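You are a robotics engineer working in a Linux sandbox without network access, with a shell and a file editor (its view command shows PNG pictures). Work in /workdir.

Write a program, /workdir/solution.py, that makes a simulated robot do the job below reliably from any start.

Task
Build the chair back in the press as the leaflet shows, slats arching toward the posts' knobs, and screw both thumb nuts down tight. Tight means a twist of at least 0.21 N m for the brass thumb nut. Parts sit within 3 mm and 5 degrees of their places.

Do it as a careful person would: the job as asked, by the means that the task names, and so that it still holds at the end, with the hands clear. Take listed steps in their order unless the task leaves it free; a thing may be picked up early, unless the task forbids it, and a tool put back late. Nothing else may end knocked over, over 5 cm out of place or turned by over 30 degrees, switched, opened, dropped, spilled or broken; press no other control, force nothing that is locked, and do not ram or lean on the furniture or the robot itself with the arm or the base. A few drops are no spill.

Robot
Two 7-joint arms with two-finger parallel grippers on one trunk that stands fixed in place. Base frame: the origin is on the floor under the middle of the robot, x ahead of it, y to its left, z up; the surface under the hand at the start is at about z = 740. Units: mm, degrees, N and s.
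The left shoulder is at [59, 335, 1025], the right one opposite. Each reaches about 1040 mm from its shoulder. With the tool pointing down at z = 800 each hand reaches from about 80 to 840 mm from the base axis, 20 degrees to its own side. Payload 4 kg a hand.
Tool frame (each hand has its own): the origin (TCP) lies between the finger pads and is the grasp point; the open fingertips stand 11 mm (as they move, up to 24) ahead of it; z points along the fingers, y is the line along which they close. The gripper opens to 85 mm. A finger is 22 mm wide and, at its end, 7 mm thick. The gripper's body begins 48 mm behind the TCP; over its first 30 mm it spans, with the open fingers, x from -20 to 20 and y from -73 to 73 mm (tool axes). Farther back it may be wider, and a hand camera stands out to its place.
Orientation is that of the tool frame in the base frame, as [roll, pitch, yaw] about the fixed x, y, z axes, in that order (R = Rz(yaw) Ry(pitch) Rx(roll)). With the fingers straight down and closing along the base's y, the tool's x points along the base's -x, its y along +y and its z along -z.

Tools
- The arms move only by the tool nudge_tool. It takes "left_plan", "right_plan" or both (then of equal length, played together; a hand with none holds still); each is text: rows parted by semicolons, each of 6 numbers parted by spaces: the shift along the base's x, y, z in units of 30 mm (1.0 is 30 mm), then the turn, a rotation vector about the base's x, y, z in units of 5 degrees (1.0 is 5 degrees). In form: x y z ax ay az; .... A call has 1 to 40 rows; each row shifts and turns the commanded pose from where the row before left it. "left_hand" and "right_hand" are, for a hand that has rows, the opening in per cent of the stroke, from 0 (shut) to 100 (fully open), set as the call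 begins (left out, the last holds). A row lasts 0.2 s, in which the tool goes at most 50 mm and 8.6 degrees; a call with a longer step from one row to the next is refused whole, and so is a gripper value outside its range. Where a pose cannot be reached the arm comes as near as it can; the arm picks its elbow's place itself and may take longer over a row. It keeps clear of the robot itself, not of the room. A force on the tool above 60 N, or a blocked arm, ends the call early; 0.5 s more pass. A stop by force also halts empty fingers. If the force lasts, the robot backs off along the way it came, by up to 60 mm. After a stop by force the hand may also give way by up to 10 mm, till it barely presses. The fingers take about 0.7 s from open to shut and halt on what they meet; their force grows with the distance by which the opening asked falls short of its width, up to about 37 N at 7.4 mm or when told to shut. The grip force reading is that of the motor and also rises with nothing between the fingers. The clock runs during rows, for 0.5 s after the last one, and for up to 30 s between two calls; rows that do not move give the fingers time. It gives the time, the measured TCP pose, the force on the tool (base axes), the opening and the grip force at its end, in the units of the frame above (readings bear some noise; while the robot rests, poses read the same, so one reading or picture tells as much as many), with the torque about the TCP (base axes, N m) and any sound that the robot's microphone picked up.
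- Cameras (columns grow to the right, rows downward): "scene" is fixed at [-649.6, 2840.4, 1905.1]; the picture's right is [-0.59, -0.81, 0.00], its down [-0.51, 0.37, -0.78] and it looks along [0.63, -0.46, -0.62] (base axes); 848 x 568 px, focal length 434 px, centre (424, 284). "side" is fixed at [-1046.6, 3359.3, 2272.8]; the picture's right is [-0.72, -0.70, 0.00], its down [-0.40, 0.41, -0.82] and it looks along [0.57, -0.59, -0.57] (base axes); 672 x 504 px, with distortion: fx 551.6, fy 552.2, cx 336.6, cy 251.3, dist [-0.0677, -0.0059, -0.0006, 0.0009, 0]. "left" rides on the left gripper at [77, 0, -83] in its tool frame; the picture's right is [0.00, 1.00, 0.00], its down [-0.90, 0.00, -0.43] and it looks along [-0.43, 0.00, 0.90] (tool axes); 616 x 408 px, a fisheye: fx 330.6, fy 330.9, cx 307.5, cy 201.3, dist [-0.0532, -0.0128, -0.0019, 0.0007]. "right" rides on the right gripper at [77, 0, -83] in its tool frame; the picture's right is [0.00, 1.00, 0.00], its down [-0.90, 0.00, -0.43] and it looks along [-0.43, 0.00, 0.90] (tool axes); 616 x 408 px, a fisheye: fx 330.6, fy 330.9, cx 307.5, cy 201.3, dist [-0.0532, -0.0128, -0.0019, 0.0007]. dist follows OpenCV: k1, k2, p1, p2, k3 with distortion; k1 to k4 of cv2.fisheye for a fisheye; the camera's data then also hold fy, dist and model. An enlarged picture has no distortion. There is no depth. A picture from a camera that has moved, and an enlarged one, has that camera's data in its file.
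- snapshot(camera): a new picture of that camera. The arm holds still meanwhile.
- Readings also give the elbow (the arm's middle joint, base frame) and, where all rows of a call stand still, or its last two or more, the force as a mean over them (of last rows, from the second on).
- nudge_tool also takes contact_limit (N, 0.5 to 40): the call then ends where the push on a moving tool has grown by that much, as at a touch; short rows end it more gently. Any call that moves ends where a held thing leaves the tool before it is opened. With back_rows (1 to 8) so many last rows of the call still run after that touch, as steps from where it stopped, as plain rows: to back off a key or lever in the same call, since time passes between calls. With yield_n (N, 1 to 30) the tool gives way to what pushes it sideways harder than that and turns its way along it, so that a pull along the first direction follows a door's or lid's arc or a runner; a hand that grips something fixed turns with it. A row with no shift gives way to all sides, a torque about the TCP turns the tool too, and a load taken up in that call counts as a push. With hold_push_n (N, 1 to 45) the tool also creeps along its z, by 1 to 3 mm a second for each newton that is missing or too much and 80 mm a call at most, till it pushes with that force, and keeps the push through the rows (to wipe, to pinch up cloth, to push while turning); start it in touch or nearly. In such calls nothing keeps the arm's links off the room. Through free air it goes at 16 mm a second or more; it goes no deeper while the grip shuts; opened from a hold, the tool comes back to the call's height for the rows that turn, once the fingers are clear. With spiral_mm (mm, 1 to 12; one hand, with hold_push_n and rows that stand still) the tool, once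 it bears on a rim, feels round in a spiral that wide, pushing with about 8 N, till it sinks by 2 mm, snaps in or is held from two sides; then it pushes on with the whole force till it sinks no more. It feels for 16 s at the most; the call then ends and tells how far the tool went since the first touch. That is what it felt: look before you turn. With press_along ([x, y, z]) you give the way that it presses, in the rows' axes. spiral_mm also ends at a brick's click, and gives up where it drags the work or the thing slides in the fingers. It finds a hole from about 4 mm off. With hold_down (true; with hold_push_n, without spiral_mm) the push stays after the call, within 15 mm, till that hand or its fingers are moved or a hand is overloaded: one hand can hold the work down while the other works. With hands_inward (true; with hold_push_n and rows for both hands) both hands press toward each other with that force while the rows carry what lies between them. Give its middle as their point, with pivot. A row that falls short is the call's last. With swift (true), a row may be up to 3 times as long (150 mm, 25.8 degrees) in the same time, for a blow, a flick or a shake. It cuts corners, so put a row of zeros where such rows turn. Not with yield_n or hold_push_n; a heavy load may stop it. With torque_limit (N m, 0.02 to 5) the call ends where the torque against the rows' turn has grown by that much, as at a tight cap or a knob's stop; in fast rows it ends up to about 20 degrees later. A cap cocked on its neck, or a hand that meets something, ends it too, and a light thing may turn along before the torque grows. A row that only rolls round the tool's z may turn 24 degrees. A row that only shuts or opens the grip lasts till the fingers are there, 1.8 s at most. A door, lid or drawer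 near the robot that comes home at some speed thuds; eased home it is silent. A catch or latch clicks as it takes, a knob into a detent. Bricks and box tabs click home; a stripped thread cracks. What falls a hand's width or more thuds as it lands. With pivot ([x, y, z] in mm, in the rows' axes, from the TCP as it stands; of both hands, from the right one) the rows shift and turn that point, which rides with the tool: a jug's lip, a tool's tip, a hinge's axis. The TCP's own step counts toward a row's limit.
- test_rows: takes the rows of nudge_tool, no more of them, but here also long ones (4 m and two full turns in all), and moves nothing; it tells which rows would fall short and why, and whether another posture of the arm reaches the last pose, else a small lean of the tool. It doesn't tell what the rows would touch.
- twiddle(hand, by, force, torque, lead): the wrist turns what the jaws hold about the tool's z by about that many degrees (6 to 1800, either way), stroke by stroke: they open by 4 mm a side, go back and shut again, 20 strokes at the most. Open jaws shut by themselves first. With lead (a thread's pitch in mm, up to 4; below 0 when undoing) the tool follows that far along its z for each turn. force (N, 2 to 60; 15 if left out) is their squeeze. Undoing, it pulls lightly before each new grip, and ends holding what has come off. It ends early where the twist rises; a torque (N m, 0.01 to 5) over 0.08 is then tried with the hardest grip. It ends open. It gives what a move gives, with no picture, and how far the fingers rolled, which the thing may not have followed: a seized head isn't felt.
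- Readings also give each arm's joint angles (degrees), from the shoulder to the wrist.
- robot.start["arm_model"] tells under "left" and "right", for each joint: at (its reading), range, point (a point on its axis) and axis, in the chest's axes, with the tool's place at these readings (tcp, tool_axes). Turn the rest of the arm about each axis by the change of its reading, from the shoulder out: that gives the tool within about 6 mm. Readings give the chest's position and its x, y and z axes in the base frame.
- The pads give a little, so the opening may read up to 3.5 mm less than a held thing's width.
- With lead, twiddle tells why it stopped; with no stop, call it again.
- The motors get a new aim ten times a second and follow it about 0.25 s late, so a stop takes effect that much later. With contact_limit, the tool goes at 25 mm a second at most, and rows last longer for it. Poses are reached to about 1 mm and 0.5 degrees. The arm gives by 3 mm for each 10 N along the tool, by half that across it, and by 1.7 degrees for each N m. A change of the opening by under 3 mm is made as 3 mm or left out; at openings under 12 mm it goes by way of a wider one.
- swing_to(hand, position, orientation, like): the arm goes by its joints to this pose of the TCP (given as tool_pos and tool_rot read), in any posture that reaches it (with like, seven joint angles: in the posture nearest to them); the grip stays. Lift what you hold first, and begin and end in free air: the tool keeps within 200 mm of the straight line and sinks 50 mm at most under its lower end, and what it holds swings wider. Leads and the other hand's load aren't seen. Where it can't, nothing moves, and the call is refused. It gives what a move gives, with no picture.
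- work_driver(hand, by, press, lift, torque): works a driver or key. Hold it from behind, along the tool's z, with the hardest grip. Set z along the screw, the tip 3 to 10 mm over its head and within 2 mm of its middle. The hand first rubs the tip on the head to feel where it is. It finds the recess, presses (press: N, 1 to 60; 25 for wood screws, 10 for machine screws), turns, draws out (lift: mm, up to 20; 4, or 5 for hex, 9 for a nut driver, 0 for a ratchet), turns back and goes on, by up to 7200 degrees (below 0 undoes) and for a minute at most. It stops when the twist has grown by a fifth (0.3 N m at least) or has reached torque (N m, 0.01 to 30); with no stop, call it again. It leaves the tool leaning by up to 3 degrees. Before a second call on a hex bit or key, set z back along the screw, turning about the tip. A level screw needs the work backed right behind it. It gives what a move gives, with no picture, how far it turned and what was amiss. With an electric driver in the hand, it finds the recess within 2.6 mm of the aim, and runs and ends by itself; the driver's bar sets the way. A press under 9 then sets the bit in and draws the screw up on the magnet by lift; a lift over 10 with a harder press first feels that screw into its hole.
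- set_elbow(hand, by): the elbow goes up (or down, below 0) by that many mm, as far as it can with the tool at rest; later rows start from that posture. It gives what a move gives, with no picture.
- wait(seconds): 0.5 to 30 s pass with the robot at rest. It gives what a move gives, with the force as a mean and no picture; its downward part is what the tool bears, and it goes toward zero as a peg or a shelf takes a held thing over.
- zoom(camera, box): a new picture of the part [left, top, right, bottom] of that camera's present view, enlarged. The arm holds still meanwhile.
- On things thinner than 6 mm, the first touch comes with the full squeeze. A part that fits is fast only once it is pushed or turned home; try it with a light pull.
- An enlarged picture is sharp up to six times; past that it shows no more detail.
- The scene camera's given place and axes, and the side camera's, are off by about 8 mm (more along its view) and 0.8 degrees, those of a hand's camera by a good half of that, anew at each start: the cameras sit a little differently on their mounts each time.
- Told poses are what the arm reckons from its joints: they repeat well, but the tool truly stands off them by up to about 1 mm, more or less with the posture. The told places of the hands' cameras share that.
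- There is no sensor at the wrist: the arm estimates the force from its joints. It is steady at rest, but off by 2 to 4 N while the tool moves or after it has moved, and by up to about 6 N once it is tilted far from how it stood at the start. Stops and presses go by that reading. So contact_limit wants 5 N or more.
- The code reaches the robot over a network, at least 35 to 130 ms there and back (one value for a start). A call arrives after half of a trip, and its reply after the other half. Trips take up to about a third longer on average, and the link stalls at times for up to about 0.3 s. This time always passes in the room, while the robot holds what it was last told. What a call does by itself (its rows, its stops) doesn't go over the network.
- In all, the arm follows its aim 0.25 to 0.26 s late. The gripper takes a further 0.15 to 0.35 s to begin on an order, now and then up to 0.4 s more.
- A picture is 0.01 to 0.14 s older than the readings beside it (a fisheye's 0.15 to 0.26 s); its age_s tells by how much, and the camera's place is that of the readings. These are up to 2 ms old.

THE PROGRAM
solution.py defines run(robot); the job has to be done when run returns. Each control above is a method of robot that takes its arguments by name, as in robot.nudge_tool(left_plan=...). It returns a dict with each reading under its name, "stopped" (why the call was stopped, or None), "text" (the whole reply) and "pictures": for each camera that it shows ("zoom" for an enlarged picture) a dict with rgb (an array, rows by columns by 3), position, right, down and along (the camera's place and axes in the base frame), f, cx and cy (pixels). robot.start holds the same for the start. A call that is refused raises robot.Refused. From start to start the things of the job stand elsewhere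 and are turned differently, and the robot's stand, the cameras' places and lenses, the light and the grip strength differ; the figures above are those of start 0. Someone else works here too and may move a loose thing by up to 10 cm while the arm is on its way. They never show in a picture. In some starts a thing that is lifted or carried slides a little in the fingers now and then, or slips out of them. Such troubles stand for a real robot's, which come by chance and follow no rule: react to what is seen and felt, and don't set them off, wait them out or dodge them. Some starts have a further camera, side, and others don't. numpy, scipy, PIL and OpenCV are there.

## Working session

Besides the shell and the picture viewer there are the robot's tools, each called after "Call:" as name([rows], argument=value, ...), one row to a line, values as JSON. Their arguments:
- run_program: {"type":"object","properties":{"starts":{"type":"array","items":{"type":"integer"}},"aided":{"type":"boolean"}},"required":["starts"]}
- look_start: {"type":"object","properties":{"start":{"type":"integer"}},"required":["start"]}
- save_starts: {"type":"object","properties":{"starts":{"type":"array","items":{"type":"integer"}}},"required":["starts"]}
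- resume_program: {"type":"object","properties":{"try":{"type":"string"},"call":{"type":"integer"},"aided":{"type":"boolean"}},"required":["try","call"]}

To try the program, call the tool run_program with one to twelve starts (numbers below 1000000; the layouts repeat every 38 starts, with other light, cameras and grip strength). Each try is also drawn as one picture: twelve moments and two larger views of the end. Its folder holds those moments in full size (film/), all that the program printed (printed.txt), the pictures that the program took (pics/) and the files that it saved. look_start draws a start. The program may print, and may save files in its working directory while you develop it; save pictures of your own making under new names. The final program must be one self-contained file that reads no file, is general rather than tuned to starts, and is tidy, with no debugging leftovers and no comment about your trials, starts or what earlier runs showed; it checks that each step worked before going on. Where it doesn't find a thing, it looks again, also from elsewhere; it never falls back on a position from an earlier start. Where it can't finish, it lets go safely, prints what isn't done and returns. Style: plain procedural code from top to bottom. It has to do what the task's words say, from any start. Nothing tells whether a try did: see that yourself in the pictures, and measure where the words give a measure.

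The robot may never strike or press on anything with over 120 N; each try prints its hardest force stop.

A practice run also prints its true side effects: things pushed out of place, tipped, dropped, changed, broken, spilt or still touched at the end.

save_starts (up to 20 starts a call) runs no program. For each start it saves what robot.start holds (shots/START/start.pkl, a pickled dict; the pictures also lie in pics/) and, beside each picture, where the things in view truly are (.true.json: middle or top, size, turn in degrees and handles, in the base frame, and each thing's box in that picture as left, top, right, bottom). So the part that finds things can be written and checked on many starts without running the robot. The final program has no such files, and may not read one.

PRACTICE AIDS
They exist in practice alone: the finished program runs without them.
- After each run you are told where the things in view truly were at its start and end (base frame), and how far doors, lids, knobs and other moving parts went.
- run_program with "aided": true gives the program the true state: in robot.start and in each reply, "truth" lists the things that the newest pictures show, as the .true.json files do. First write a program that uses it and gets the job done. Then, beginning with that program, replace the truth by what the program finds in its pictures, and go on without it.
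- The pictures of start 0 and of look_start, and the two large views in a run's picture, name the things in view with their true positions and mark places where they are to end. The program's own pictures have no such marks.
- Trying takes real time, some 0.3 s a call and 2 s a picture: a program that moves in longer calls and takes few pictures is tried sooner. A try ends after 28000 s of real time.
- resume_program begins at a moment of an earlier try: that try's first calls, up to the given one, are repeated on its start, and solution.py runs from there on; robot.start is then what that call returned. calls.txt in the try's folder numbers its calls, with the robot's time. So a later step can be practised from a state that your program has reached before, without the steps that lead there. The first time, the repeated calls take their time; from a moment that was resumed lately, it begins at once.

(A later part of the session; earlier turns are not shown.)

```bash
cd /workdir && wc -l src/*.py && cat runs/051_start130/log.txt | cut -c1-220 | head -150
```

```text
   136 src/a_geom.py
   373 src/b_arm.py
   174 src/c_fit.py
    94 src/d_look.py
   156 src/e_parts.py
   115 src/f_find.py
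   229 src/g_plan.py
   338 src/h_survey.py
   427 src/i_carry.py
   115 src/j_screw.py
    65 src/k_run.py
    88 src/z_log.py
  2310 total
  fit1 centre_camera  r sure 0.69 ev 64 moved [ 2.8 -1.2 -7.9  0.   0.   0. ] -> (412.5 -210.5 1099.2 y180.0 t179.9)  [0.1s]
  fit2 centre_camera  rr sure 0.84 ev 80 moved [0.1 0.2 0.1 0.  0.  0. ] -> (409.8 -209.1 1107.2 y180.0 t179.9)  [0.0s]
  fit3 centre_camera  l sure 0.73 ev 67 moved [-3.2 -0.7  4.1  0.   0.   0. ] -> (431.6 147.9 1107.9 y-180.0 t179.9)  [0.1s]
  fit4 centre_camera  ll sure 0.85 ev 83 moved [0.2 0.2 0.  0.  0.  0. ] -> (435.0 148.8 1103.8 y-180.0 t179.9)  [0.0s]
 route right 1 [0.0s]
   #5 4s swing r [522.3, -317.6, 1012.4] [172.8, 4.7, 161.5] F [0.1, -0.6, -0.1] T [0.18, 0.01, 0.16] w 85.2 J [-27, 22, -36, 90, 9, 64, 152]  
   #6 5s nudge r [522.2, -317.2, 1012.7] [172.8, 4.8, 161.5] F [0.1, -0.5, -0.1] T [0.16, -0.01, 0.15] w 85.2 J [-27, 22, -36, 90, 9, 64, 152]  
 look_at right True cost 0.3 [2.9s]
 route right 1 [0.0s]
   #9 7s swing r [587.0, -136.5, 1027.6] [169.2, 7.9, 166.7] F [-0.4, -1.5, -1.0] T [0.22, -0.23, 0.03] w 85.2 J [-6, 32, -40, 75, 18, 66, 134]  
   #10 8s nudge r [586.8, -136.8, 1027.9] [169.1, 7.9, 166.8] F [-0.5, -1.5, -1.0] T [0.22, -0.23, 0.02] w 85.2 J [-6, 32, -40, 75, 18, 66, 134]  
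 look_at right True cost 0.0 [3.8s]
 route left 1 [0.0s]
   #13 10s swing l [508.9, 224.2, 953.1] [-170.5, -19.3, -151.2] F [0.6, -0.6, -1.5] T [-0.21, 0.12, -0.07] w 85.2 J [-15, 36, -28, 81, -3, 74, 141]  
   #14 11s nudge l [509.0, 224.2, 953.1] [-170.5, -19.2, -151.2] F [0.7, -0.6, -1.7] T [-0.2, 0.13, -0.07] w 85.2 J [-15, 36, -28, 81, -3, 74, 141]  
 look_at left True cost 0.1 [3.3s]
 route left 1 [0.0s]
   #17 13s swing l [568.6, 95.7, 1033.9] [-171.8, 5.6, -164.0] F [-1.4, 0.3, -0.6] T [-0.15, 0.05, -0.12] w 85.2 J [3, 32, -35, 71, 18, 72, 127]  
   #18 14s nudge l [568.5, 95.9, 1034.0] [-171.7, 5.5, -164.0] F [-1.3, 0.3, -0.6] T [-0.15, 0.05, -0.12] w 85.2 J [3, 32, -35, 71, 18, 71, 127]  
 look_at left True cost 0.3 [3.1s]
  fit5 calibrate  r sure 0.47 ev 117 moved [1.1 0.  0.5 0.  0.  0. ] -> (603.6 -42.5 740.5 y0.0 t0.0)  [0.0s]
  fit6 calibrate  r sure 0.64 ev 173 moved [1.1 0.8 0.5 0.  0.  0. ] -> (603.6 -41.7 740.5 y0.0 t0.0)  [0.0s]
  fit7 calibrate  l sure 0.53 ev 170 moved [ 1.1  0.9 -0.3  0.   0.   0. ] -> (603.6 -41.6 739.7 y0.0 t0.0)  [0.0s]
  fit8 calibrate  l sure 0.61 ev 152 moved [ 0.4  0.9 -0.2  0.   0.   0. ] -> (602.9 -41.6 739.8 y0.0 t0.0)  [0.0s]
 calibrate (603.0 -40.2 740.0 y-0.0 t0.0) [ 0.53  1.25 -8.34  0.27  0.28  0.14] [-0.18  0.88  4.88 -0.06  0.34 -0.06] [0.4s]
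  fit9 calibrate  r sure 0.67 ev 213 moved [ 0.2 -0.   0.1  0.   0.   0. ] -> (603.2 -40.3 740.1 y-0.0 t0.0)  [0.0s]
  fit10 calibrate  r sure 0.70 ev 190 moved [-0.1  0.1 -0.   0.   0.   0. ] -> (602.8 -40.1 740.0 y-0.0 t0.0)  [0.0s]
  fit11 calibrate  l sure 0.64 ev 229 moved [ 0.   0.1 -0.1  0.   0.   0. ] -> (603.0 -40.1 739.9 y-0.0 t0.0)  [0.0s]
  fit12 calibrate  l sure 0.70 ev 202 moved [-0.3  0.  -0.1  0.   0.   0. ] -> (602.7 -40.2 739.9 y-0.0 t0.0)  [0.0s]
 calibrate (603.0 -40.2 740.0 y-0.0 t0.0) [ 0.53  1.25 -8.34  0.27  0.28  0.14] [-0.18  0.88  4.88 -0.06  0.34 -0.06] [0.4s]
=== 0 built, at call 20 clock 14 real 33 missing ['rack', 'bar', 'post 0', 'post 1', 'rest', 'saddle 0', 'saddle 1', 'nut 0', 'nut 1']
 route left 1 [0.0s]
   #21 19s swing l [365.6, 283.1, 1134.4] [-176.4, -5.6, -134.1] F [0.0, 0.7, -1.3] T [-0.14, 0.08, -0.16] w 85.2 J [-23, 0, -25, 90, -6, 90, 132]  
   #22 20s nudge l [365.6, 283.1, 1134.4] [-176.5, -5.6, -134.2] F [0.3, 1.0, -0.9] T [-0.19, 0.11, -0.14] w 85.2 J [-23, 0, -25, 90, -6, 90, 131]  
 look_at left True cost 0.1 [3.8s]
  fit13 recognise rack l sure 0.16 ev -175 moved [-1.1  0.8  0.   0.   0.  -1. ] -> (514.4 330.5 740.0 y81.0 t0.0)  [0.2s]
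  fit14 recognise rack l sure 0.58 ev 382 moved [-1.2  0.8  0.   0.   0.  -1. ] -> (514.3 330.6 740.0 y-99.0 t0.0)  [0.1s]
  fit15 recognise bar l sure 0.23 ev 43 moved [-0.4 -2.2  0.   0.   0.  -1.1] -> (482.6 140.0 750.0 y-89.1 t0.0)  [0.1s]
  fit16 recognise post 0 l sure 0.05 ev -74 moved [-1.5 34.8  0.   0.   0.   0.9] -> (481.6 65.1 754.0 y-89.1 t0.0) true post d[59.6 77.1  0. ] y-91.0 t180 [0.1s]
  fit17 recognise post 0 l sure 0.11 ev -9 moved [ -0.7 -16.1   0.    0.   -0.    0.9] -> (482.4 14.1 754.0 y-89.1 t180.0) true post d[60.4 26.1  0. ] y-91.0 t180 [0.1s]
  fit18 recognise post 0 l sure 0.09 ev -62 moved [-2.  35.2  0.   0.   0.   0.9] -> (481.0 99.5 754.0 y90.9 t0.0) true post d[ 59.  111.5   0. ] y-91.0 t180 [0.1s]
  fit19 recognise post 0 l sure 0.36 ev 10 moved [ 3.8  2.9  0.  -0.  -0.   0.9] -> (486.8 67.2 754.0 y90.9 t180.0) true post d[64.8 79.2  0. ] y-91.0 t180 [0.1s]
  fit20 recognise post 0 l sure 0.08 ev -73 moved [ 4.4 28.7  0.   0.   0.  -0.4] -> (485.3 159.0 754.0 y-89.1 t0.0)  [0.1s]
  fit21 recognise post 0 l sure 0.08 ev -13 moved [  5.2 -18.8   0.   -0.   -0.   -0.3] -> (486.0 111.5 754.0 y-89.1 t180.0) true post d[ 64.  123.5   0. ] y-91.0 t180 [0.1s]
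  fit22 recognise post 0 l sure 0.06 ev -58 moved [  0.3 -35.3   0.    0.    0.   -0.3] -> (480.5 129.0 754.0 y90.9 t0.0)  [0.1s]
  fit23 recognise post 0 l sure 0.15 ev -4 moved [-0.2 -4.5  0.   0.   0.  -0.3] -> (480.0 159.7 754.0 y90.9 t180.0)  [0.1s]
 route right 1 [0.0s]
   #28 25s swing r [467.9, -79.0, 1112.4] [166.5, -7.6, -176.3] F [-0.4, -1.0, 0.5] T [-0.11, -0.14, 0.02] w 85.2 J [0, 29, -42, 64, 3, 91, 145]  
   #29 26s nudge r [468.1, -79.1, 1112.1] [166.5, -7.6, -176.3] F [-0.4, -1.0, 0.6] T [-0.11, -0.13, 0.03] w 85.2 J [0, 29, -42, 64, 3, 91, 145]  
 look_at right True cost 0.0 [2.5s]
  fit24 recognise bar rr sure 0.53 ev 125 moved [ 0.1  2.5  0.   0.   0.  -0. ] -> (485.5 -20.3 750.0 y-89.0 t0.0) true bar d[ 0.5 -0.3  0. ] y-89.0 t0 [0.1s]
  fit25 recognise post 0 r sure 0.10 ev -42 moved [ -0.2 -28.3   0.    0.    0.   -0.2] -> (423.1 -9.0 754.0 y88.6 t0.0) true post d[1.1 3.  0. ] y-91.0 t180 [0.2s]
  fit26 recognise post 0 r sure 0.41 ev 46 moved [ 0.5  0.9  0.   0.   0.  -0.2] -> (423.8 20.2 754.0 y88.6 t180.0) true post d[ 1.8 32.2  0. ] y-91.0 t180 [0.1s]
  fit27 recognise post 0 r sure 0.30 ev 14 moved [ 0.4  1.   0.   0.   0.  -0.2] -> (423.0 -13.7 754.0 y-91.5 t0.0) true post d[ 1.  -1.7  0. ] y-91.0 t180 [0.1s]
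  fit28 recognise post 0 r sure 0.59 ev 76 moved [ 0.4  1.   0.  -0.  -0.  -0.2] -> (423.0 -13.7 754.0 y-91.5 t180.0) true post d[ 1.  -1.7  0. ] y-91.0 t180 [0.1s]
  fit29 recognise post 1 r sure 0.13 ev 23 moved [ -0.3 -11.8   0.    0.    0.   -0. ] -> (346.6 -45.1 754.0 y85.0 t0.0) true post d[ 2.6 19.9  0. ] y-95.0 t0 [0.1s]
  fit30 recognise post 1 r sure 0.33 ev 76 moved [ 0.8  0.5  0.   0.   0.  -0.1] -> (347.7 -32.8 754.0 y84.9 t180.0) true post d[ 3.7 32.2  0. ] y-95.0 t0 [0.1s]
  fit31 recognise post 1 r sure 0.40 ev 90 moved [ 0.8  0.8  0.   0.   0.  -0. ] -> (344.7 -66.4 754.0 y-95.0 t0.0) true post d[ 0.7 -1.4  0. ] y-95.0 t0 [0.1s]
  fit32 recognise post 1 r sure 0.58 ev 115 moved [ 0.8  0.6  0.  -0.   0.  -0. ] -> (344.7 -66.5 754.0 y-95.0 t180.0) true post d[ 0.7 -1.5  0. ] y-95.0 t0 [0.1s]
  fit33 recognise rest r sure 0.54 ev 114 moved [-1.2  3.   0.   0.   0.   1.9] -> (616.8 -402.2 740.0 y66.9 t0.0)  [0.2s]
  fit34 recognise saddle 0 r sure 0.53 ev 42 moved [-0.4  0.3  0.   0.   0.   2.5] -> (447.5 -367.4 752.0 y12.5 t0.0) true saddle d[ 0.5 -0.4  0. ] y13.0 t0 [0.0s]
  fit35 recognise saddle 1 r sure 0.65 ev 50 moved [ 2.7  1.4  0.   0.   0.  -3.7] -> (515.6 -376.4 752.0 y-63.7 t0.0) true saddle d[ 0.6 -0.4  0. ] y116.0 t0 [0.0s]
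  fit36 recognise nut 0 r sure 0.55 ev 36 moved [ 2.   4.1  0.   0.   0.  -3.9] -> (317.4 -358.7 747.5 y-93.9 t0.0) true nut d[ 0.4 -0.7  0.5] y31.0 t0 [0.0s]
  fit37 recognise nut 1 r sure 0.62 ev 52 moved [ 2.5  3.6  0.   0.   0.  -3. ] -> (380.4 -419.1 747.5 y-93.0 t0.0) true nut d[ 0.4 -0.1  0.5] y142.0 t0 [0.0s]
 route right 1 [0.0s]
   #40 36s swing r [581.6, -54.3, 1007.3] [-168.6, -9.0, 53.3] F [0.0, -0.4, 0.3] T [-0.05, -0.12, -0.07] w 85.2 J [39, 43, 44, 59, -42, 90, 52]  
   #41 37s nudge r [581.5, -54.4, 1007.0] [-168.6, -8.9, 53.3] F [0.0, -0.4, 0.3] T [-0.04, -0.12, -0.07] w 85.2 J [39, 43, 44, 59, -42, 90, 52]  
 look_at right True cost 0.1 [4.8s]
  fit38 look_over post 0 r sure 0.59 ev 94 moved [-0.4  0.3  0.  -0.   0.  -0.1] -> (422.5 -13.4 754.0 y-91.5 t180.0) true post d[ 0.5 -1.4  0. ] y-91.0 t180 [0.1s]
  fit39 look_over post 0 r sure 0.28 ev 47 moved [-0.5  0.   0.   0.  -0.  -0.1] -> (422.5 -13.7 754.0 y-91.5 t90.0) true post d[ 0.5 -1.7  0. ] y-91.0 t180 [0.1s]
  fit40 look_over post 0 r sure 0.28 ev 33 moved [-0.4  0.3  0.  -0.  -0.  -0.1] -> (422.5 -13.4 754.0 y-91.5 t0.0) true post d[ 0.5 -1.4  0. ] y-91.0 t180 [0.1s]
  fit41 look_over post 0 r sure 0.40 ev 78 moved [-0.5  0.1  0.   0.   0.  -0.1] -> (422.5 -13.7 754.0 y-91.5 t90.0) true post d[ 0.5 -1.7  0. ] y-91.0 t180 [0.1s]
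  fit42 look_over post 0 r sure 0.41 ev 64 moved [-0.4  0.8  0.   0.   0.  -0. ] -> (423.5 21.0 754.0 y88.5 t180.0) true post d[ 1.5 33.   0. ] y-91.0 t180 [0.1s]
  fit43 look_over post 0 r sure 0.31 ev 52 moved [-0.5 -3.5  0.   0.  -0.  -0. ] -> (423.3 16.7 754.0 y88.5 t90.0) true post d[ 1.3 28.7  0. ] y-91.0 t180 [0.1s]
  fit44 look_over post 0 r sure 0.19 ev 1 moved [-0.4  0.8  0.   0.  -0.  -0. ] -> (423.5 21.0 754.0 y88.5 t0.0) true post d[ 1.5 33.   0. ] y-91.0 t180 [0.1s]
  fit45 look_over post 0 r sure 0.13 ev 14 moved [-0.3  4.2  0.  -0.  -0.  -0. ] -> (423.5 24.5 754.0 y88.5 t90.0) true post d[ 1.5 36.5  0. ] y-91.0 t180 [0.1s]
 route right 1 [0.0s]
   #43 40s swing r [251.3, -18.3, 995.1] [178.0, -2.2, 124.7] F [0.9, -0.4, 0.5] T [-0.06, 0.07, 0.06] w 85.2 J [77, 9, 23, 107, -5, 61, 73]  
   #44 41s nudge r [251.8, -18.2, 994.9] [178.0, -2.2, 124.6] F [0.9, -0.6, 0.4] T [-0.06, 0.06, 0.08] w 85.2 J [77, 9, 23, 107, -5, 62, 73]  
 look_at right True cost 0.1 [3.4s]
  fit46 look_over post 0 r sure 0.54 ev 111 moved [-0.5  0.2  0.  -0.  -0.   0.1] -> (422.5 -13.5 754.0 y-91.4 t180.0) true post d[ 0.5 -1.5  0. ] y-91.0 t180 [0.1s]
  fit47 look_over post 0 r sure 0.33 ev 93 moved [-0.5  0.   0.   0.  -0.   0. ] -> (422.5 -13.7 754.0 y-91.4 t90.0) true post d[ 0.5 -1.7  0. ] y-91.0 t180 [0.1s]
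  fit48 look_over post 0 r sure 0.26 ev 48 moved [-0.5  0.2  0.  -0.   0.   0.1] -> (422.5 -13.6 754.0 y-91.4 t0.0) true post d[ 0.5 -1.6  0. ] y-91.0 t180 [0.1s]
  fit49 look_over post 0 r sure 0.22 ev 58 moved [-0.4  0.1  0.   0.   0.   0. ] -> (422.5 -13.7 754.0 y-91.4 t90.0) true post d[ 0.5 -1.7  0. ] y-91.0 t180 [0.1s]
  fit50 look_over post 0 r sure 0.51 ev 88 moved [-0.5  1.   0.  -0.  -0.   0. ] -> (423.3 21.3 754.0 y88.6 t180.0) true post d[ 1.3 33.3  0. ] y-91.0 t180 [0.1s]
  fit51 look_over post 0 r sure 0.19 ev 34 moved [-0.5 -1.3  0.  -0.  -0.   0. ] -> (423.3 19.0 754.0 y88.6 t90.0) true post d[ 1.3 31.   0. ] y-91.0 t180 [0.1s]
  fit52 look_over post 0 r sure 0.25 ev 26 moved [-0.5  1.   0.  -0.   0.   0. ] -> (423.3 21.3 754.0 y88.6 t0.0) true post d[ 1.3 33.3  0. ] y-91.0 t180 [0.1s]
  fit53 look_over post 0 r sure 0.28 ev 71 moved [-0.5 -1.2  0.   0.   0.   0. ] -> (423.3 19.0 754.0 y88.6 t90.0) true post d[ 1.3 31.   0. ] y-91.0 t180 [0.1s]
 look_over (423.0 -13.7 754.0 y-91.5 t180.0) up [-0.  0. -1.] true post d[ 1.  -1.7  0. ] y-91.0 t180 [12.0s]
 route right 1 [0.0s]
   #46 45s swing r [512.8, -108.3, 1005.9] [-167.1, 1.7, 39.7] F [-0.3, -0.7, 0.1] T [-0.06, -0.19, 0.11] w 85.2 J [39, 35, 38, 71, -31, 89, 37]  
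   #47 46s nudge r [512.5, -108.0, 1006.3] [-167.1, 1.7, 39.8] F [-0.4, -0.7, 0.1] T [-0.06, -0.19, 0.1] w 85.2 J [39, 35, 38, 71, -30, 89, 37]  
 look_at right True cost 0.1 [3.5s]
  fit54 look_over post 1 r sure 0.59 ev 110 moved [-0.6  0.5  0.  -0.   0.  -0. ] -> (344.1 -66.1 754.0 y-95.1 t180.0) true post d[ 0.1 -1.1  0. ] y-95.0 t0 [0.1s]
  fit55 look_over post 1 r sure 0.22 ev 40 moved [-0.6  0.4  0.   0.   0.  -0. ] -> (344.1 -66.2 754.0 y-95.0 t90.0) true post d[ 0.1 -1.2  0. ] y-95.0 t0 [0.1s]
  fit56 look_over post 1 r sure 0.51 ev 127 moved [-0.5  1.3  0.  -0.  -0.  -0. ] -> (344.2 -65.2 754.0 y-95.0 t0.0) true post d[ 0.2 -0.2  0. ] y-95.0 t0 [0.1s]
  fit57 look_over post 1 r sure 0.38 ev 93 moved [-0.6  0.3  0.  -0.  -0.  -0. ] -> (344.1 -66.2 754.0 y-95.1 t90.0) true post d[ 0.1 -1.2  0. ] y-95.0 t0 [0.1s]
  fit58 look_over post 1 r sure 0.47 ev 84 moved [-0.5  1.   0.  -0.   0.  -0. ] -> (347.2 -31.6 754.0 y85.0 t180.0) true post d[ 3.2 33.4  0. ] y-95.0 t0 [0.1s]
  fit59 look_over post 1 r sure 0.29 ev 68 moved [-0.9 -2.8  0.   0.  -0.  -0. ] -> (346.8 -35.4 754.0 y85.0 t90.0) true post d[ 2.8 29.6  0. ] y-95.0 t0 [0.1s]
  fit60 look_over post 1 r sure 0.28 ev 49 moved [-0.5  0.9  0.  -0.   0.   0. ] -> (347.2 -31.7 754.0 y85.0 t0.0) true post d[ 3.2 33.3  0. ] y-95.0 t0 [0.1s]
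  fit61 look_over post 1 r sure 0.17 ev 15 moved [-0.8 -2.8  0.   0.   0.  -0. ] -> (346.9 -35.5 754.0 y85.0 t90.0) true post d[ 2.9 29.5  0. ] y-95.0 t0 [0.1s]
 route right 1 [0.0s]
   #49 50s swing r [227.5, -55.3, 1028.4] [-172.4, 12.2, 180.0] F [2.2, -0.3, 0.0] T [0.06, 0.32, 0.15] w 85.2 J [52, 6, -21, 105, 16, 73, 99]  
   #50 51s nudge r [227.7, -55.3, 1028.3] [-172.5, 12.1, 179.9] F [2.3, -0.3, -0.1] T [0.06, 0.33, 0.14] w 85.2 J [52, 6, -21, 105, 16, 73, 99]  
 look_at right True cost 0.1 [5.2s]
  fit62 look_over post 1 rr sure 0.75 ev 130 moved [-0.3  1.1  0.  -0.  -0.   0. ] -> (344.4 -65.4 754.0 y-95.0 t180.0) true post d[ 0.4 -0.4  0. ] y-95.0 t0 [0.1s]
  fit63 look_over post 1 rr sure 0.44 ev 105 moved [-0.4  0.8  0.   0.  -0.   0. ] -> (344.4 -65.7 754.0 y-95.0 t90.0) true post d[ 0.4 -0.7  0. ] y-95.0 t0 [0.1s]
  fit64 look_over post 1 rr sure 0.64 ev 166 moved [-0.3  1.5  0.  -0.  -0.   0. ] -> (344.5 -65.0 754.0 y-95.0 t0.0) true post d[0.5 0.  0. ] y-95.0 t0 [0.1s]
  fit65 look_over post 1 rr sure 0.30 ev 77 moved [-0.4  0.8  0.  -0.  -0.   0. ] -> (344.4 -65.7 754.0 y-95.0 t90.0) true post d[ 0.4 -0.7  0. ] y-95.0 t0 [0.1s]
  fit66 look_over post 1 rr sure 0.58 ev 101 moved [-0.3  1.4  0.  -0.  -0.   0. ] -> (347.4 -31.2 754.0 y85.0 t180.0) true post d[ 3.4 33.8  0. ] y-95.0 t0 [0.1s]
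  fit67 look_over post 1 rr sure 0.15 ev 53 moved [-0.1  3.7  0.   0.   0.   0. ] -> (347.6 -28.9 754.0 y85.0 t90.0) true post d[ 3.6 36.1  0. ] y-95.0 t0 [0.1s]
  fit68 look_over post 1 rr sure 0.36 ev 69 moved [-0.3  1.4  0.  -0.   0.   0. ] -> (347.4 -31.3 754.0 y85.0 t0.0) true post d[ 3.4 33.7  0. ] y-95.0 t0 [0.1s]
  fit69 look_over post 1 rr sure 0.22 ev 76 moved [-0.1  3.8  0.  -0.   0.   0. ] -> (347.6 -28.9 754.0 y85.0 t90.0) true post d[ 3.6 36.1  0. ] y-95.0 t0 [0.1s]
 look_over (344.7 -66.5 754.0 y-95.0 t0.0) up [ 0. -0.  1.] true post d[ 0.7 -1.5  0. ] y-95.0 t0 [13.4s]
 search  [57.5s]
 sits post 0 False [-180.    33.5  -28.    -2.3 -180.    -0. ] [0.0s]
 sits post 1 False [-258.3  -19.3  -28.     0.     0.    -5. ] [0.0s]
 choose_grasp post 0 none [0.0s]
 choose_grasp post 1 right cost 1.9 w28/44/44 pick (345.8 -54.6 766.9 y85.0 t0.0) place (603.0 -35.2 794.9 y90.0 t0.0) [2.5s]
 route right 1 [0.0s]
   #53 58s swing r [346.3, -54.9, 837.2] [180.0, 0.2, 84.9] F [-0.2, 0.0, 1.1] T [-0.08, -0.05, 0.05] w 85.2 J [43, 28, 0, 112, 0, 38, 40]  
   #54 59s nudge r [346.2, -54.9, 837.3] [179.9, 0.2, 85.0] F [-0.2, 0.1, 1.0] T [-0.09, -0.05, 0.05] w 85.2 J [43, 28, 0, 112, 0, 38, 40]  
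 go right [5.0s]
 route left 1 [0.0s]
   #55 62s swing l [419.0, 279.6, 943.6] [163.2, -38.3, -70.9] F [0.0, -0.8, -2.4] T [-0.18, -0.07, 0.0] w 85.2 J [-34, 28, -17, 107, -31, 67, 112]  
   #56 62s nudge l [418.8, 279.8, 943.9] [163.4, -38.2, -71.1] F [0.0, -0.7, -2.4] T [-0.21, -0.08, -0.02] w 85.2 J [-34, 28, -17, 107, -31, 67, 112]  
 look_at left True cost 0.1 [2.3s]
   #57 64s nudge r [346.2, -54.9, 837.3] [180.0, 0.2, 85.0] F [-0.7, 0.7, 0.2] T [-0.24, -0.17, 0.08] w 44.4 J [43, 28, 0, 112, 0, 38, 40] {'right_hand': 51.76} 
  fit70 still_there post 1 l sure 0.80 ev 112 moved [-0.3  1.7  0.   0.  -0.   0. ] -> (344.4 -64.8 754.0 y-95.0 t0.0) true post d[0.4 0.2 0. ] y-95.0 t0 [0.1s]
  fit71 still_there post 1 rr sure 0.77 ev 147 moved [ 0.4 -0.6  0.  -0.  -0.  -0. ] -> (344.8 -65.4 754.0 y-95.1 t0.0) true post d[ 0.8 -0.4  0. ] y-95.0 t0 [0.1s]
   #61 66s nudge r [345.7, -54.0, 811.9] [180.0, 0.2, 85.0] F [0.6, -0.4, 0.6] T [-0.02, -0.03, 0.1] w 44.4 J [43, 31, 0, 114, 0, 34, 40]  
   #62 67s nudge r [345.1, -53.1, 812.1] [-179.8, -0.3, 85.0] F [0.7, -0.9, 0.3] T [-0.04, -0.06, 0.15] w 44.4 J [43, 31, 0, 114, 0, 33, 40]  
   #63 68s nudge r [346.6, -53.7, 812.1] [179.9, 0.2, 85.0] F [0.3, -0.4, 0.1] T [-0.12, -0.01, 0.14] w 44.4 J [43, 32, 0, 113, 0, 34, 40]  
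   #64 70s nudge r [346.3, -53.4, 766.7] [179.9, 0.2, 85.0] F [0.6, 0.5, 1.1] T [-0.24, -0.01, 0.01] w 44.4 J [43, 37, 0, 115, 1, 26, 40] {'contact_limit': 10} 
   #65 72s nudge r [346.2, -53.5, 766.5] [179.9, 0.2, 85.0] F [0.3, 0.6, 0.7] T [-0.06, 0.05, 0.08] w 28.1 J [43, 37, 0, 115, 1, 26, 40] {'right_hand': 0.0} 
   #66 73s nudge r [346.5, -53.9, 816.8] [179.9, 0.2, 85.0] F [-0.1, 0.8, -1.5] T [-0.16, 0.19, 0.05] w 28.1 J [43, 31, -1, 113, 1, 34, 39]  
 take  [21.1s]
 route right 4 [0.4s]
   #67 75s swing r [370.5, -113.5, 952.3] [172.6, 2.6, 78.5] F [0.0, 0.0, -2.7] T [-0.19, -0.03, -0.04] w 28.1 J [43, 13, 3, 109, 8, 54, 33]  
   #68 78s swing r [297.9, -183.5, 996.6] [-162.7, 35.5, 87.9] F [1.4, 0.7, -1.3] T [-0.16, 0.12, 0.17] w 28.1 J [36, 27, -9, 93, 12, 97, 33]  
   #69 81s swing r [618.6, -24.3, 880.5] [178.5, -0.1, 86.6] F [0.4, -0.7, -3.1] T [-0.02, 0.15, 0.17] w 28.1 J [23, 52, -13, 55, 11, 71, 51]  
   #70 82s swing r [626.1, -12.8, 852.6] [-179.9, -0.1, 90.0] F [0.0, 0.6, -1.2] T [-0.32, 0.01, 0.13] w 28.1 J [23, 57, -13, 51, 12, 72, 54]  
   #71 83s nudge r [626.0, -12.9, 853.0] [-179.9, -0.1, 89.9] F [0.7, 0.5, -0.6] T [-0.29, 0.14, 0.13] w 28.1 J [23, 57, -13, 51, 12, 72, 54]  
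 go right [19.4s]
 route left 1 [0.0s]
   #72 86s swing l [429.7, 146.8, 972.2] [-156.4, 13.6, -139.2] F [0.0, -1.3, -0.5] T [0.18, 0.07, -0.19] w 85.2 J [0, 5, -30, 124, 16, 25, 99]  
   #73 87s nudge l [429.9, 147.0, 971.7] [-156.4, 13.5, -139.2] F [-0.7, -1.7, -0.2] T [0.21, -0.03, -0.14] w 85.2 J [0, 5, -30, 124, 16, 25, 99]  
 look_at left True cost 0.4 [8.6s]
  fit72 bearings  rr sure 0.57 ev 58 moved [ 0.   0.2  0.1  0.   0.  -0.1] -> (603.0 -47.0 768.1 y-0.1 t0.0)  [0.0s]
  fit73 bearings  l sure 0.63 ev 135 moved [ 0.8  0.5 -0.5  0.   0.   0. ] -> (595.8 156.8 767.5 y0.0 t0.0)  [0.0s]
```

```bash
cd /workdir && grep -n "raised" runs/051_start130/log.txt | head; N=$(grep -n "raised" runs/051_start130/log.txt | head -1 | cut -d: -f1); sed -n "$((N-22)),$((N+8))p" runs/051_start130/log.txt | cut -c1-200; echo ....; grep -n "===\|choose_grasp\|hunt\|plan_drag" runs/051_start130/log.txt | cut -c1-170 | tail -50
```

```text
265:  !! go raised Trouble('stopped (left hand): the held thing left the tool; the commanded pose is now the measured one')
266:  !! put raised Trouble('stopped (left hand): the held thing left the tool; the commanded pose is now the measured one')
267:  !! build raised Trouble('stopped (left hand): the held thing left the tool; the commanded pose is now the measured one')
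268:  !! put_back raised Trouble('the rung slipped out of the fingers')
 sits slat 2 False [-40.7 414.9 -33.    0.    0.   -9.1] [0.0s]
 sits slat 0 False [-149.3  372.4  -33.     0.     0.    -9.1] [0.0s]
 sits slat 1 False [-95.  363.7 -33.    0.    0.   -9.1] [0.0s]
 sits slat 2 False [-40.7 354.9 -33.    0.    0.   -9.1] [0.0s]
 choose_grasp rung 0 left cost 0.7 w10.5/26.5/26.5 pick (463.4 371.6 885.5 y5.9 t5.0) place (602.7 60.3 918.5 y-60.0 t5.0) [1.2s]
 choose_grasp rung 1 left cost 0.6 w10.5/26.5/26.5 pick (517.8 363.0 885.5 y-9.1 t5.0) place (602.7 60.3 918.5 y-60.0 t5.0) [1.2s]
 route left 2 [0.1s]
   #116 153s swing l [543.7, 185.6, 1052.6] [-178.3, -14.5, -43.3] F [-0.3, -0.6, -1.0] T [0.0, -0.03, -0.1] w 26.0 J [2, 18, -15, 85, 0, 62, 27]  
   #117 156s swing l [512.5, 363.0, 955.8] [-179.9, -5.1, -9.3] F [0.6, 1.3, -1.1] T [-0.25, 0.19, -0.16] w 26.0 J [-5, 21, 0, 97, -1, 55, 14]  
   #118 157s nudge l [511.8, 364.2, 955.3] [-179.9, -5.1, -9.2] F [0.4, 1.0, -0.2] T [-0.1, 0.08, -0.15] w 26.0 J [-5, 21, 0, 98, -1, 55, 15]  
 go left [7.8s]
   #119 158s nudge l [511.9, 364.1, 955.5] [-179.9, -5.1, -9.2] F [0.4, 1.1, -0.1] T [-0.11, 0.07, -0.15] w 26.0 J [-5, 21, 0, 98, -1, 55, 15] {'left_hand': 31.18} 
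  fit90 still_there rack l sure 0.73 ev 354 moved [-0.1  0.1  0.   0.   0.   0.2] -> (513.0 330.6 740.0 y-99.0 t0.0) true rack d[ -1.    0.6 -11. ] y-99.0 t0 [0.1s]
  fit91 still_there rung 1 l sure 0.58 ev 62 moved [ 0.6 -0.   0.   0.   0.  -0. ] -> (518.7 362.9 818.0 y-99.0 t0.0) true rung d[-0.3 -0.1  0. ] y-99.0 t0 [0.0s]
   #121 159s nudge l [514.0, 363.6, 930.2] [-179.9, -5.0, -9.2] F [0.6, 1.1, 0.0] T [-0.28, 0.2, 0.01] w 26.0 J [-5, 23, 0, 100, -1, 51, 15]  
   #122 162s nudge l [518.4, 362.6, 885.2] [-179.9, -5.1, -9.2] F [0.8, -1.0, 0.9] T [0.04, 0.27, 0.05] w 26.0 J [-5, 27, 0, 103, -1, 44, 15] {'contact_limit': 10} 
   #123 163s nudge l [518.3, 362.6, 885.0] [-179.9, -5.1, -8.7] F [0.5, -0.4, 0.4] T [-0.04, 0.21, 0.03] w 10.4 J [-5, 27, 0, 103, -1, 44, 14] {'left_hand': 0.0} 
   #124 165s nudge l [517.4, 362.7, 935.8] [-179.9, -5.1, -8.7] F [0.2, -1.3, -1.3] T [0.11, -0.04, -0.05] w 10.4 J [-5, 23, 0, 99, -1, 52, 14]  
 take  [18.1s]
 route left 3 [0.2s]
   #125 167s swing l [534.7, 409.6, 1134.1] [178.2, -16.0, 3.5] F [-0.9, -1.7, 0.8] T [0.18, 0.04, -0.08] w 10.4 J [-10, 11, 2, 79, -5, 73, 10]  
   #126 169s swing l [543.9, 284.2, 1148.0] [179.7, -10.0, -21.3] F [-0.6, -7.8, -0.4] T [0.71, 0.2, 0.07] w 0.0 J [0, 16, -4, 68, -1, 85, 17]  STOP heard: thud, thud | stopped (left hand): the held t
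  !! go raised Trouble('stopped (left hand): the held thing left the tool; the commanded pose is now the measured one')
  !! put raised Trouble('stopped (left hand): the held thing left the tool; the commanded pose is now the measured one')
  !! build raised Trouble('stopped (left hand): the held thing left the tool; the commanded pose is now the measured one')
  !! put_back raised Trouble('the rung slipped out of the fingers')
   #127 170s nudge l [544.5, 292.9, 1148.6] [-179.7, -10.0, -20.4] F [-0.4, -1.8, 1.5] T [0.24, -0.01, 0.01] w 26.9 J [0, 16, -4, 68, -1, 85, 16] {'left_hand': 31.18} 
   #128 172s nudge l [532.8, 297.4, 1217.2] [-179.7, -10.0, -20.4] F [0.0, 0.5, -1.0] T [-0.25, -0.04, -0.05] w 26.9 J [0, 17, -4, 55, -1, 97, 16]  
 free_hand  [3.6s]
=== 2 built, at call 128 clock 172 real 266 missing ['rung 1']
 route left 1 [0.0s]
....
670: choose_grasp rung 1 none [0.0s]
671: choose_grasp rung 1 none [0.3s]
672: choose_grasp rung 1 none [0.0s]
673: choose_grasp rung 1 none [0.3s]
674: choose_grasp rung 1 none [0.0s]
675: choose_grasp rung 1 none [0.3s]
676: choose_grasp rung 1 none [0.0s]
677: choose_grasp rung 1 none [0.3s]
678: choose_grasp rung 1 none [0.0s]
679: choose_grasp rung 1 none [0.3s]
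680: choose_grasp rung 1 none [0.0s]
681: choose_grasp rung 1 none [0.3s]
683: plan_drag left (507.2 176.9 790.8 y-15.0 t170.0) [ 24.25 -14.     0.  ] [0.3s]
698:=== 3 built, at call 248 clock 376 real 529 missing ['rung 1']
713: hunt (500.8 177.9 753.4 y-149.1 t87.3) [18.8s]
725: choose_grasp rung 1 none [0.0s]
726: choose_grasp rung 1 none [0.0s]
727: choose_grasp rung 1 none [0.4s]
729: choose_grasp rung 1 none [0.0s]
730: choose_grasp rung 1 none [0.5s]
731: choose_grasp rung 1 none [0.0s]
732: choose_grasp rung 1 none [0.5s]
733: choose_grasp rung 1 none [0.0s]
734: choose_grasp rung 1 none [0.5s]
735: choose_grasp rung 1 none [0.0s]
736: choose_grasp rung 1 none [0.5s]
737: choose_grasp rung 1 none [0.0s]
738: choose_grasp rung 1 none [0.5s]
739: choose_grasp rung 1 none [0.0s]
740: choose_grasp rung 1 none [0.5s]
741: choose_grasp rung 1 none [0.0s]
742: choose_grasp rung 1 none [0.5s]
743: choose_grasp rung 1 none [0.0s]
744: choose_grasp rung 1 none [0.5s]
745: choose_grasp rung 1 none [0.0s]
746: choose_grasp rung 1 none [0.5s]
747: choose_grasp rung 1 none [0.0s]
748: choose_grasp rung 1 none [0.5s]
749: choose_grasp rung 1 none [0.0s]
750: choose_grasp rung 1 none [0.5s]
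751: choose_grasp rung 1 none [0.0s]
752: choose_grasp rung 1 none [0.5s]
754: plan_drag left (500.8 177.9 793.4 y-45.0 t180.0) [27.05 -7.25  0.  ] [0.3s]
766:=== 3 built, at call 265 clock 414 real 585 missing ['rung 1']
815: hunt (516.1 167.2 746.5 y-83.2 t90.0) [46.8s]
827: choose_grasp rung 1 none [0.0s]
828: choose_grasp rung 1 none [0.0s]
829: choose_grasp rung 1 right cost 7.7 w10.5/20.5/26.5 pick (522.0 118.1 768.5 y96.8 t20.0) place (581.8 125.5 900.5 y165.0 t70.0) [0.6s]
872:=== 4 built, at call 317 clock 493 real 715 missing []
873:=== end clock 493 real 715
```

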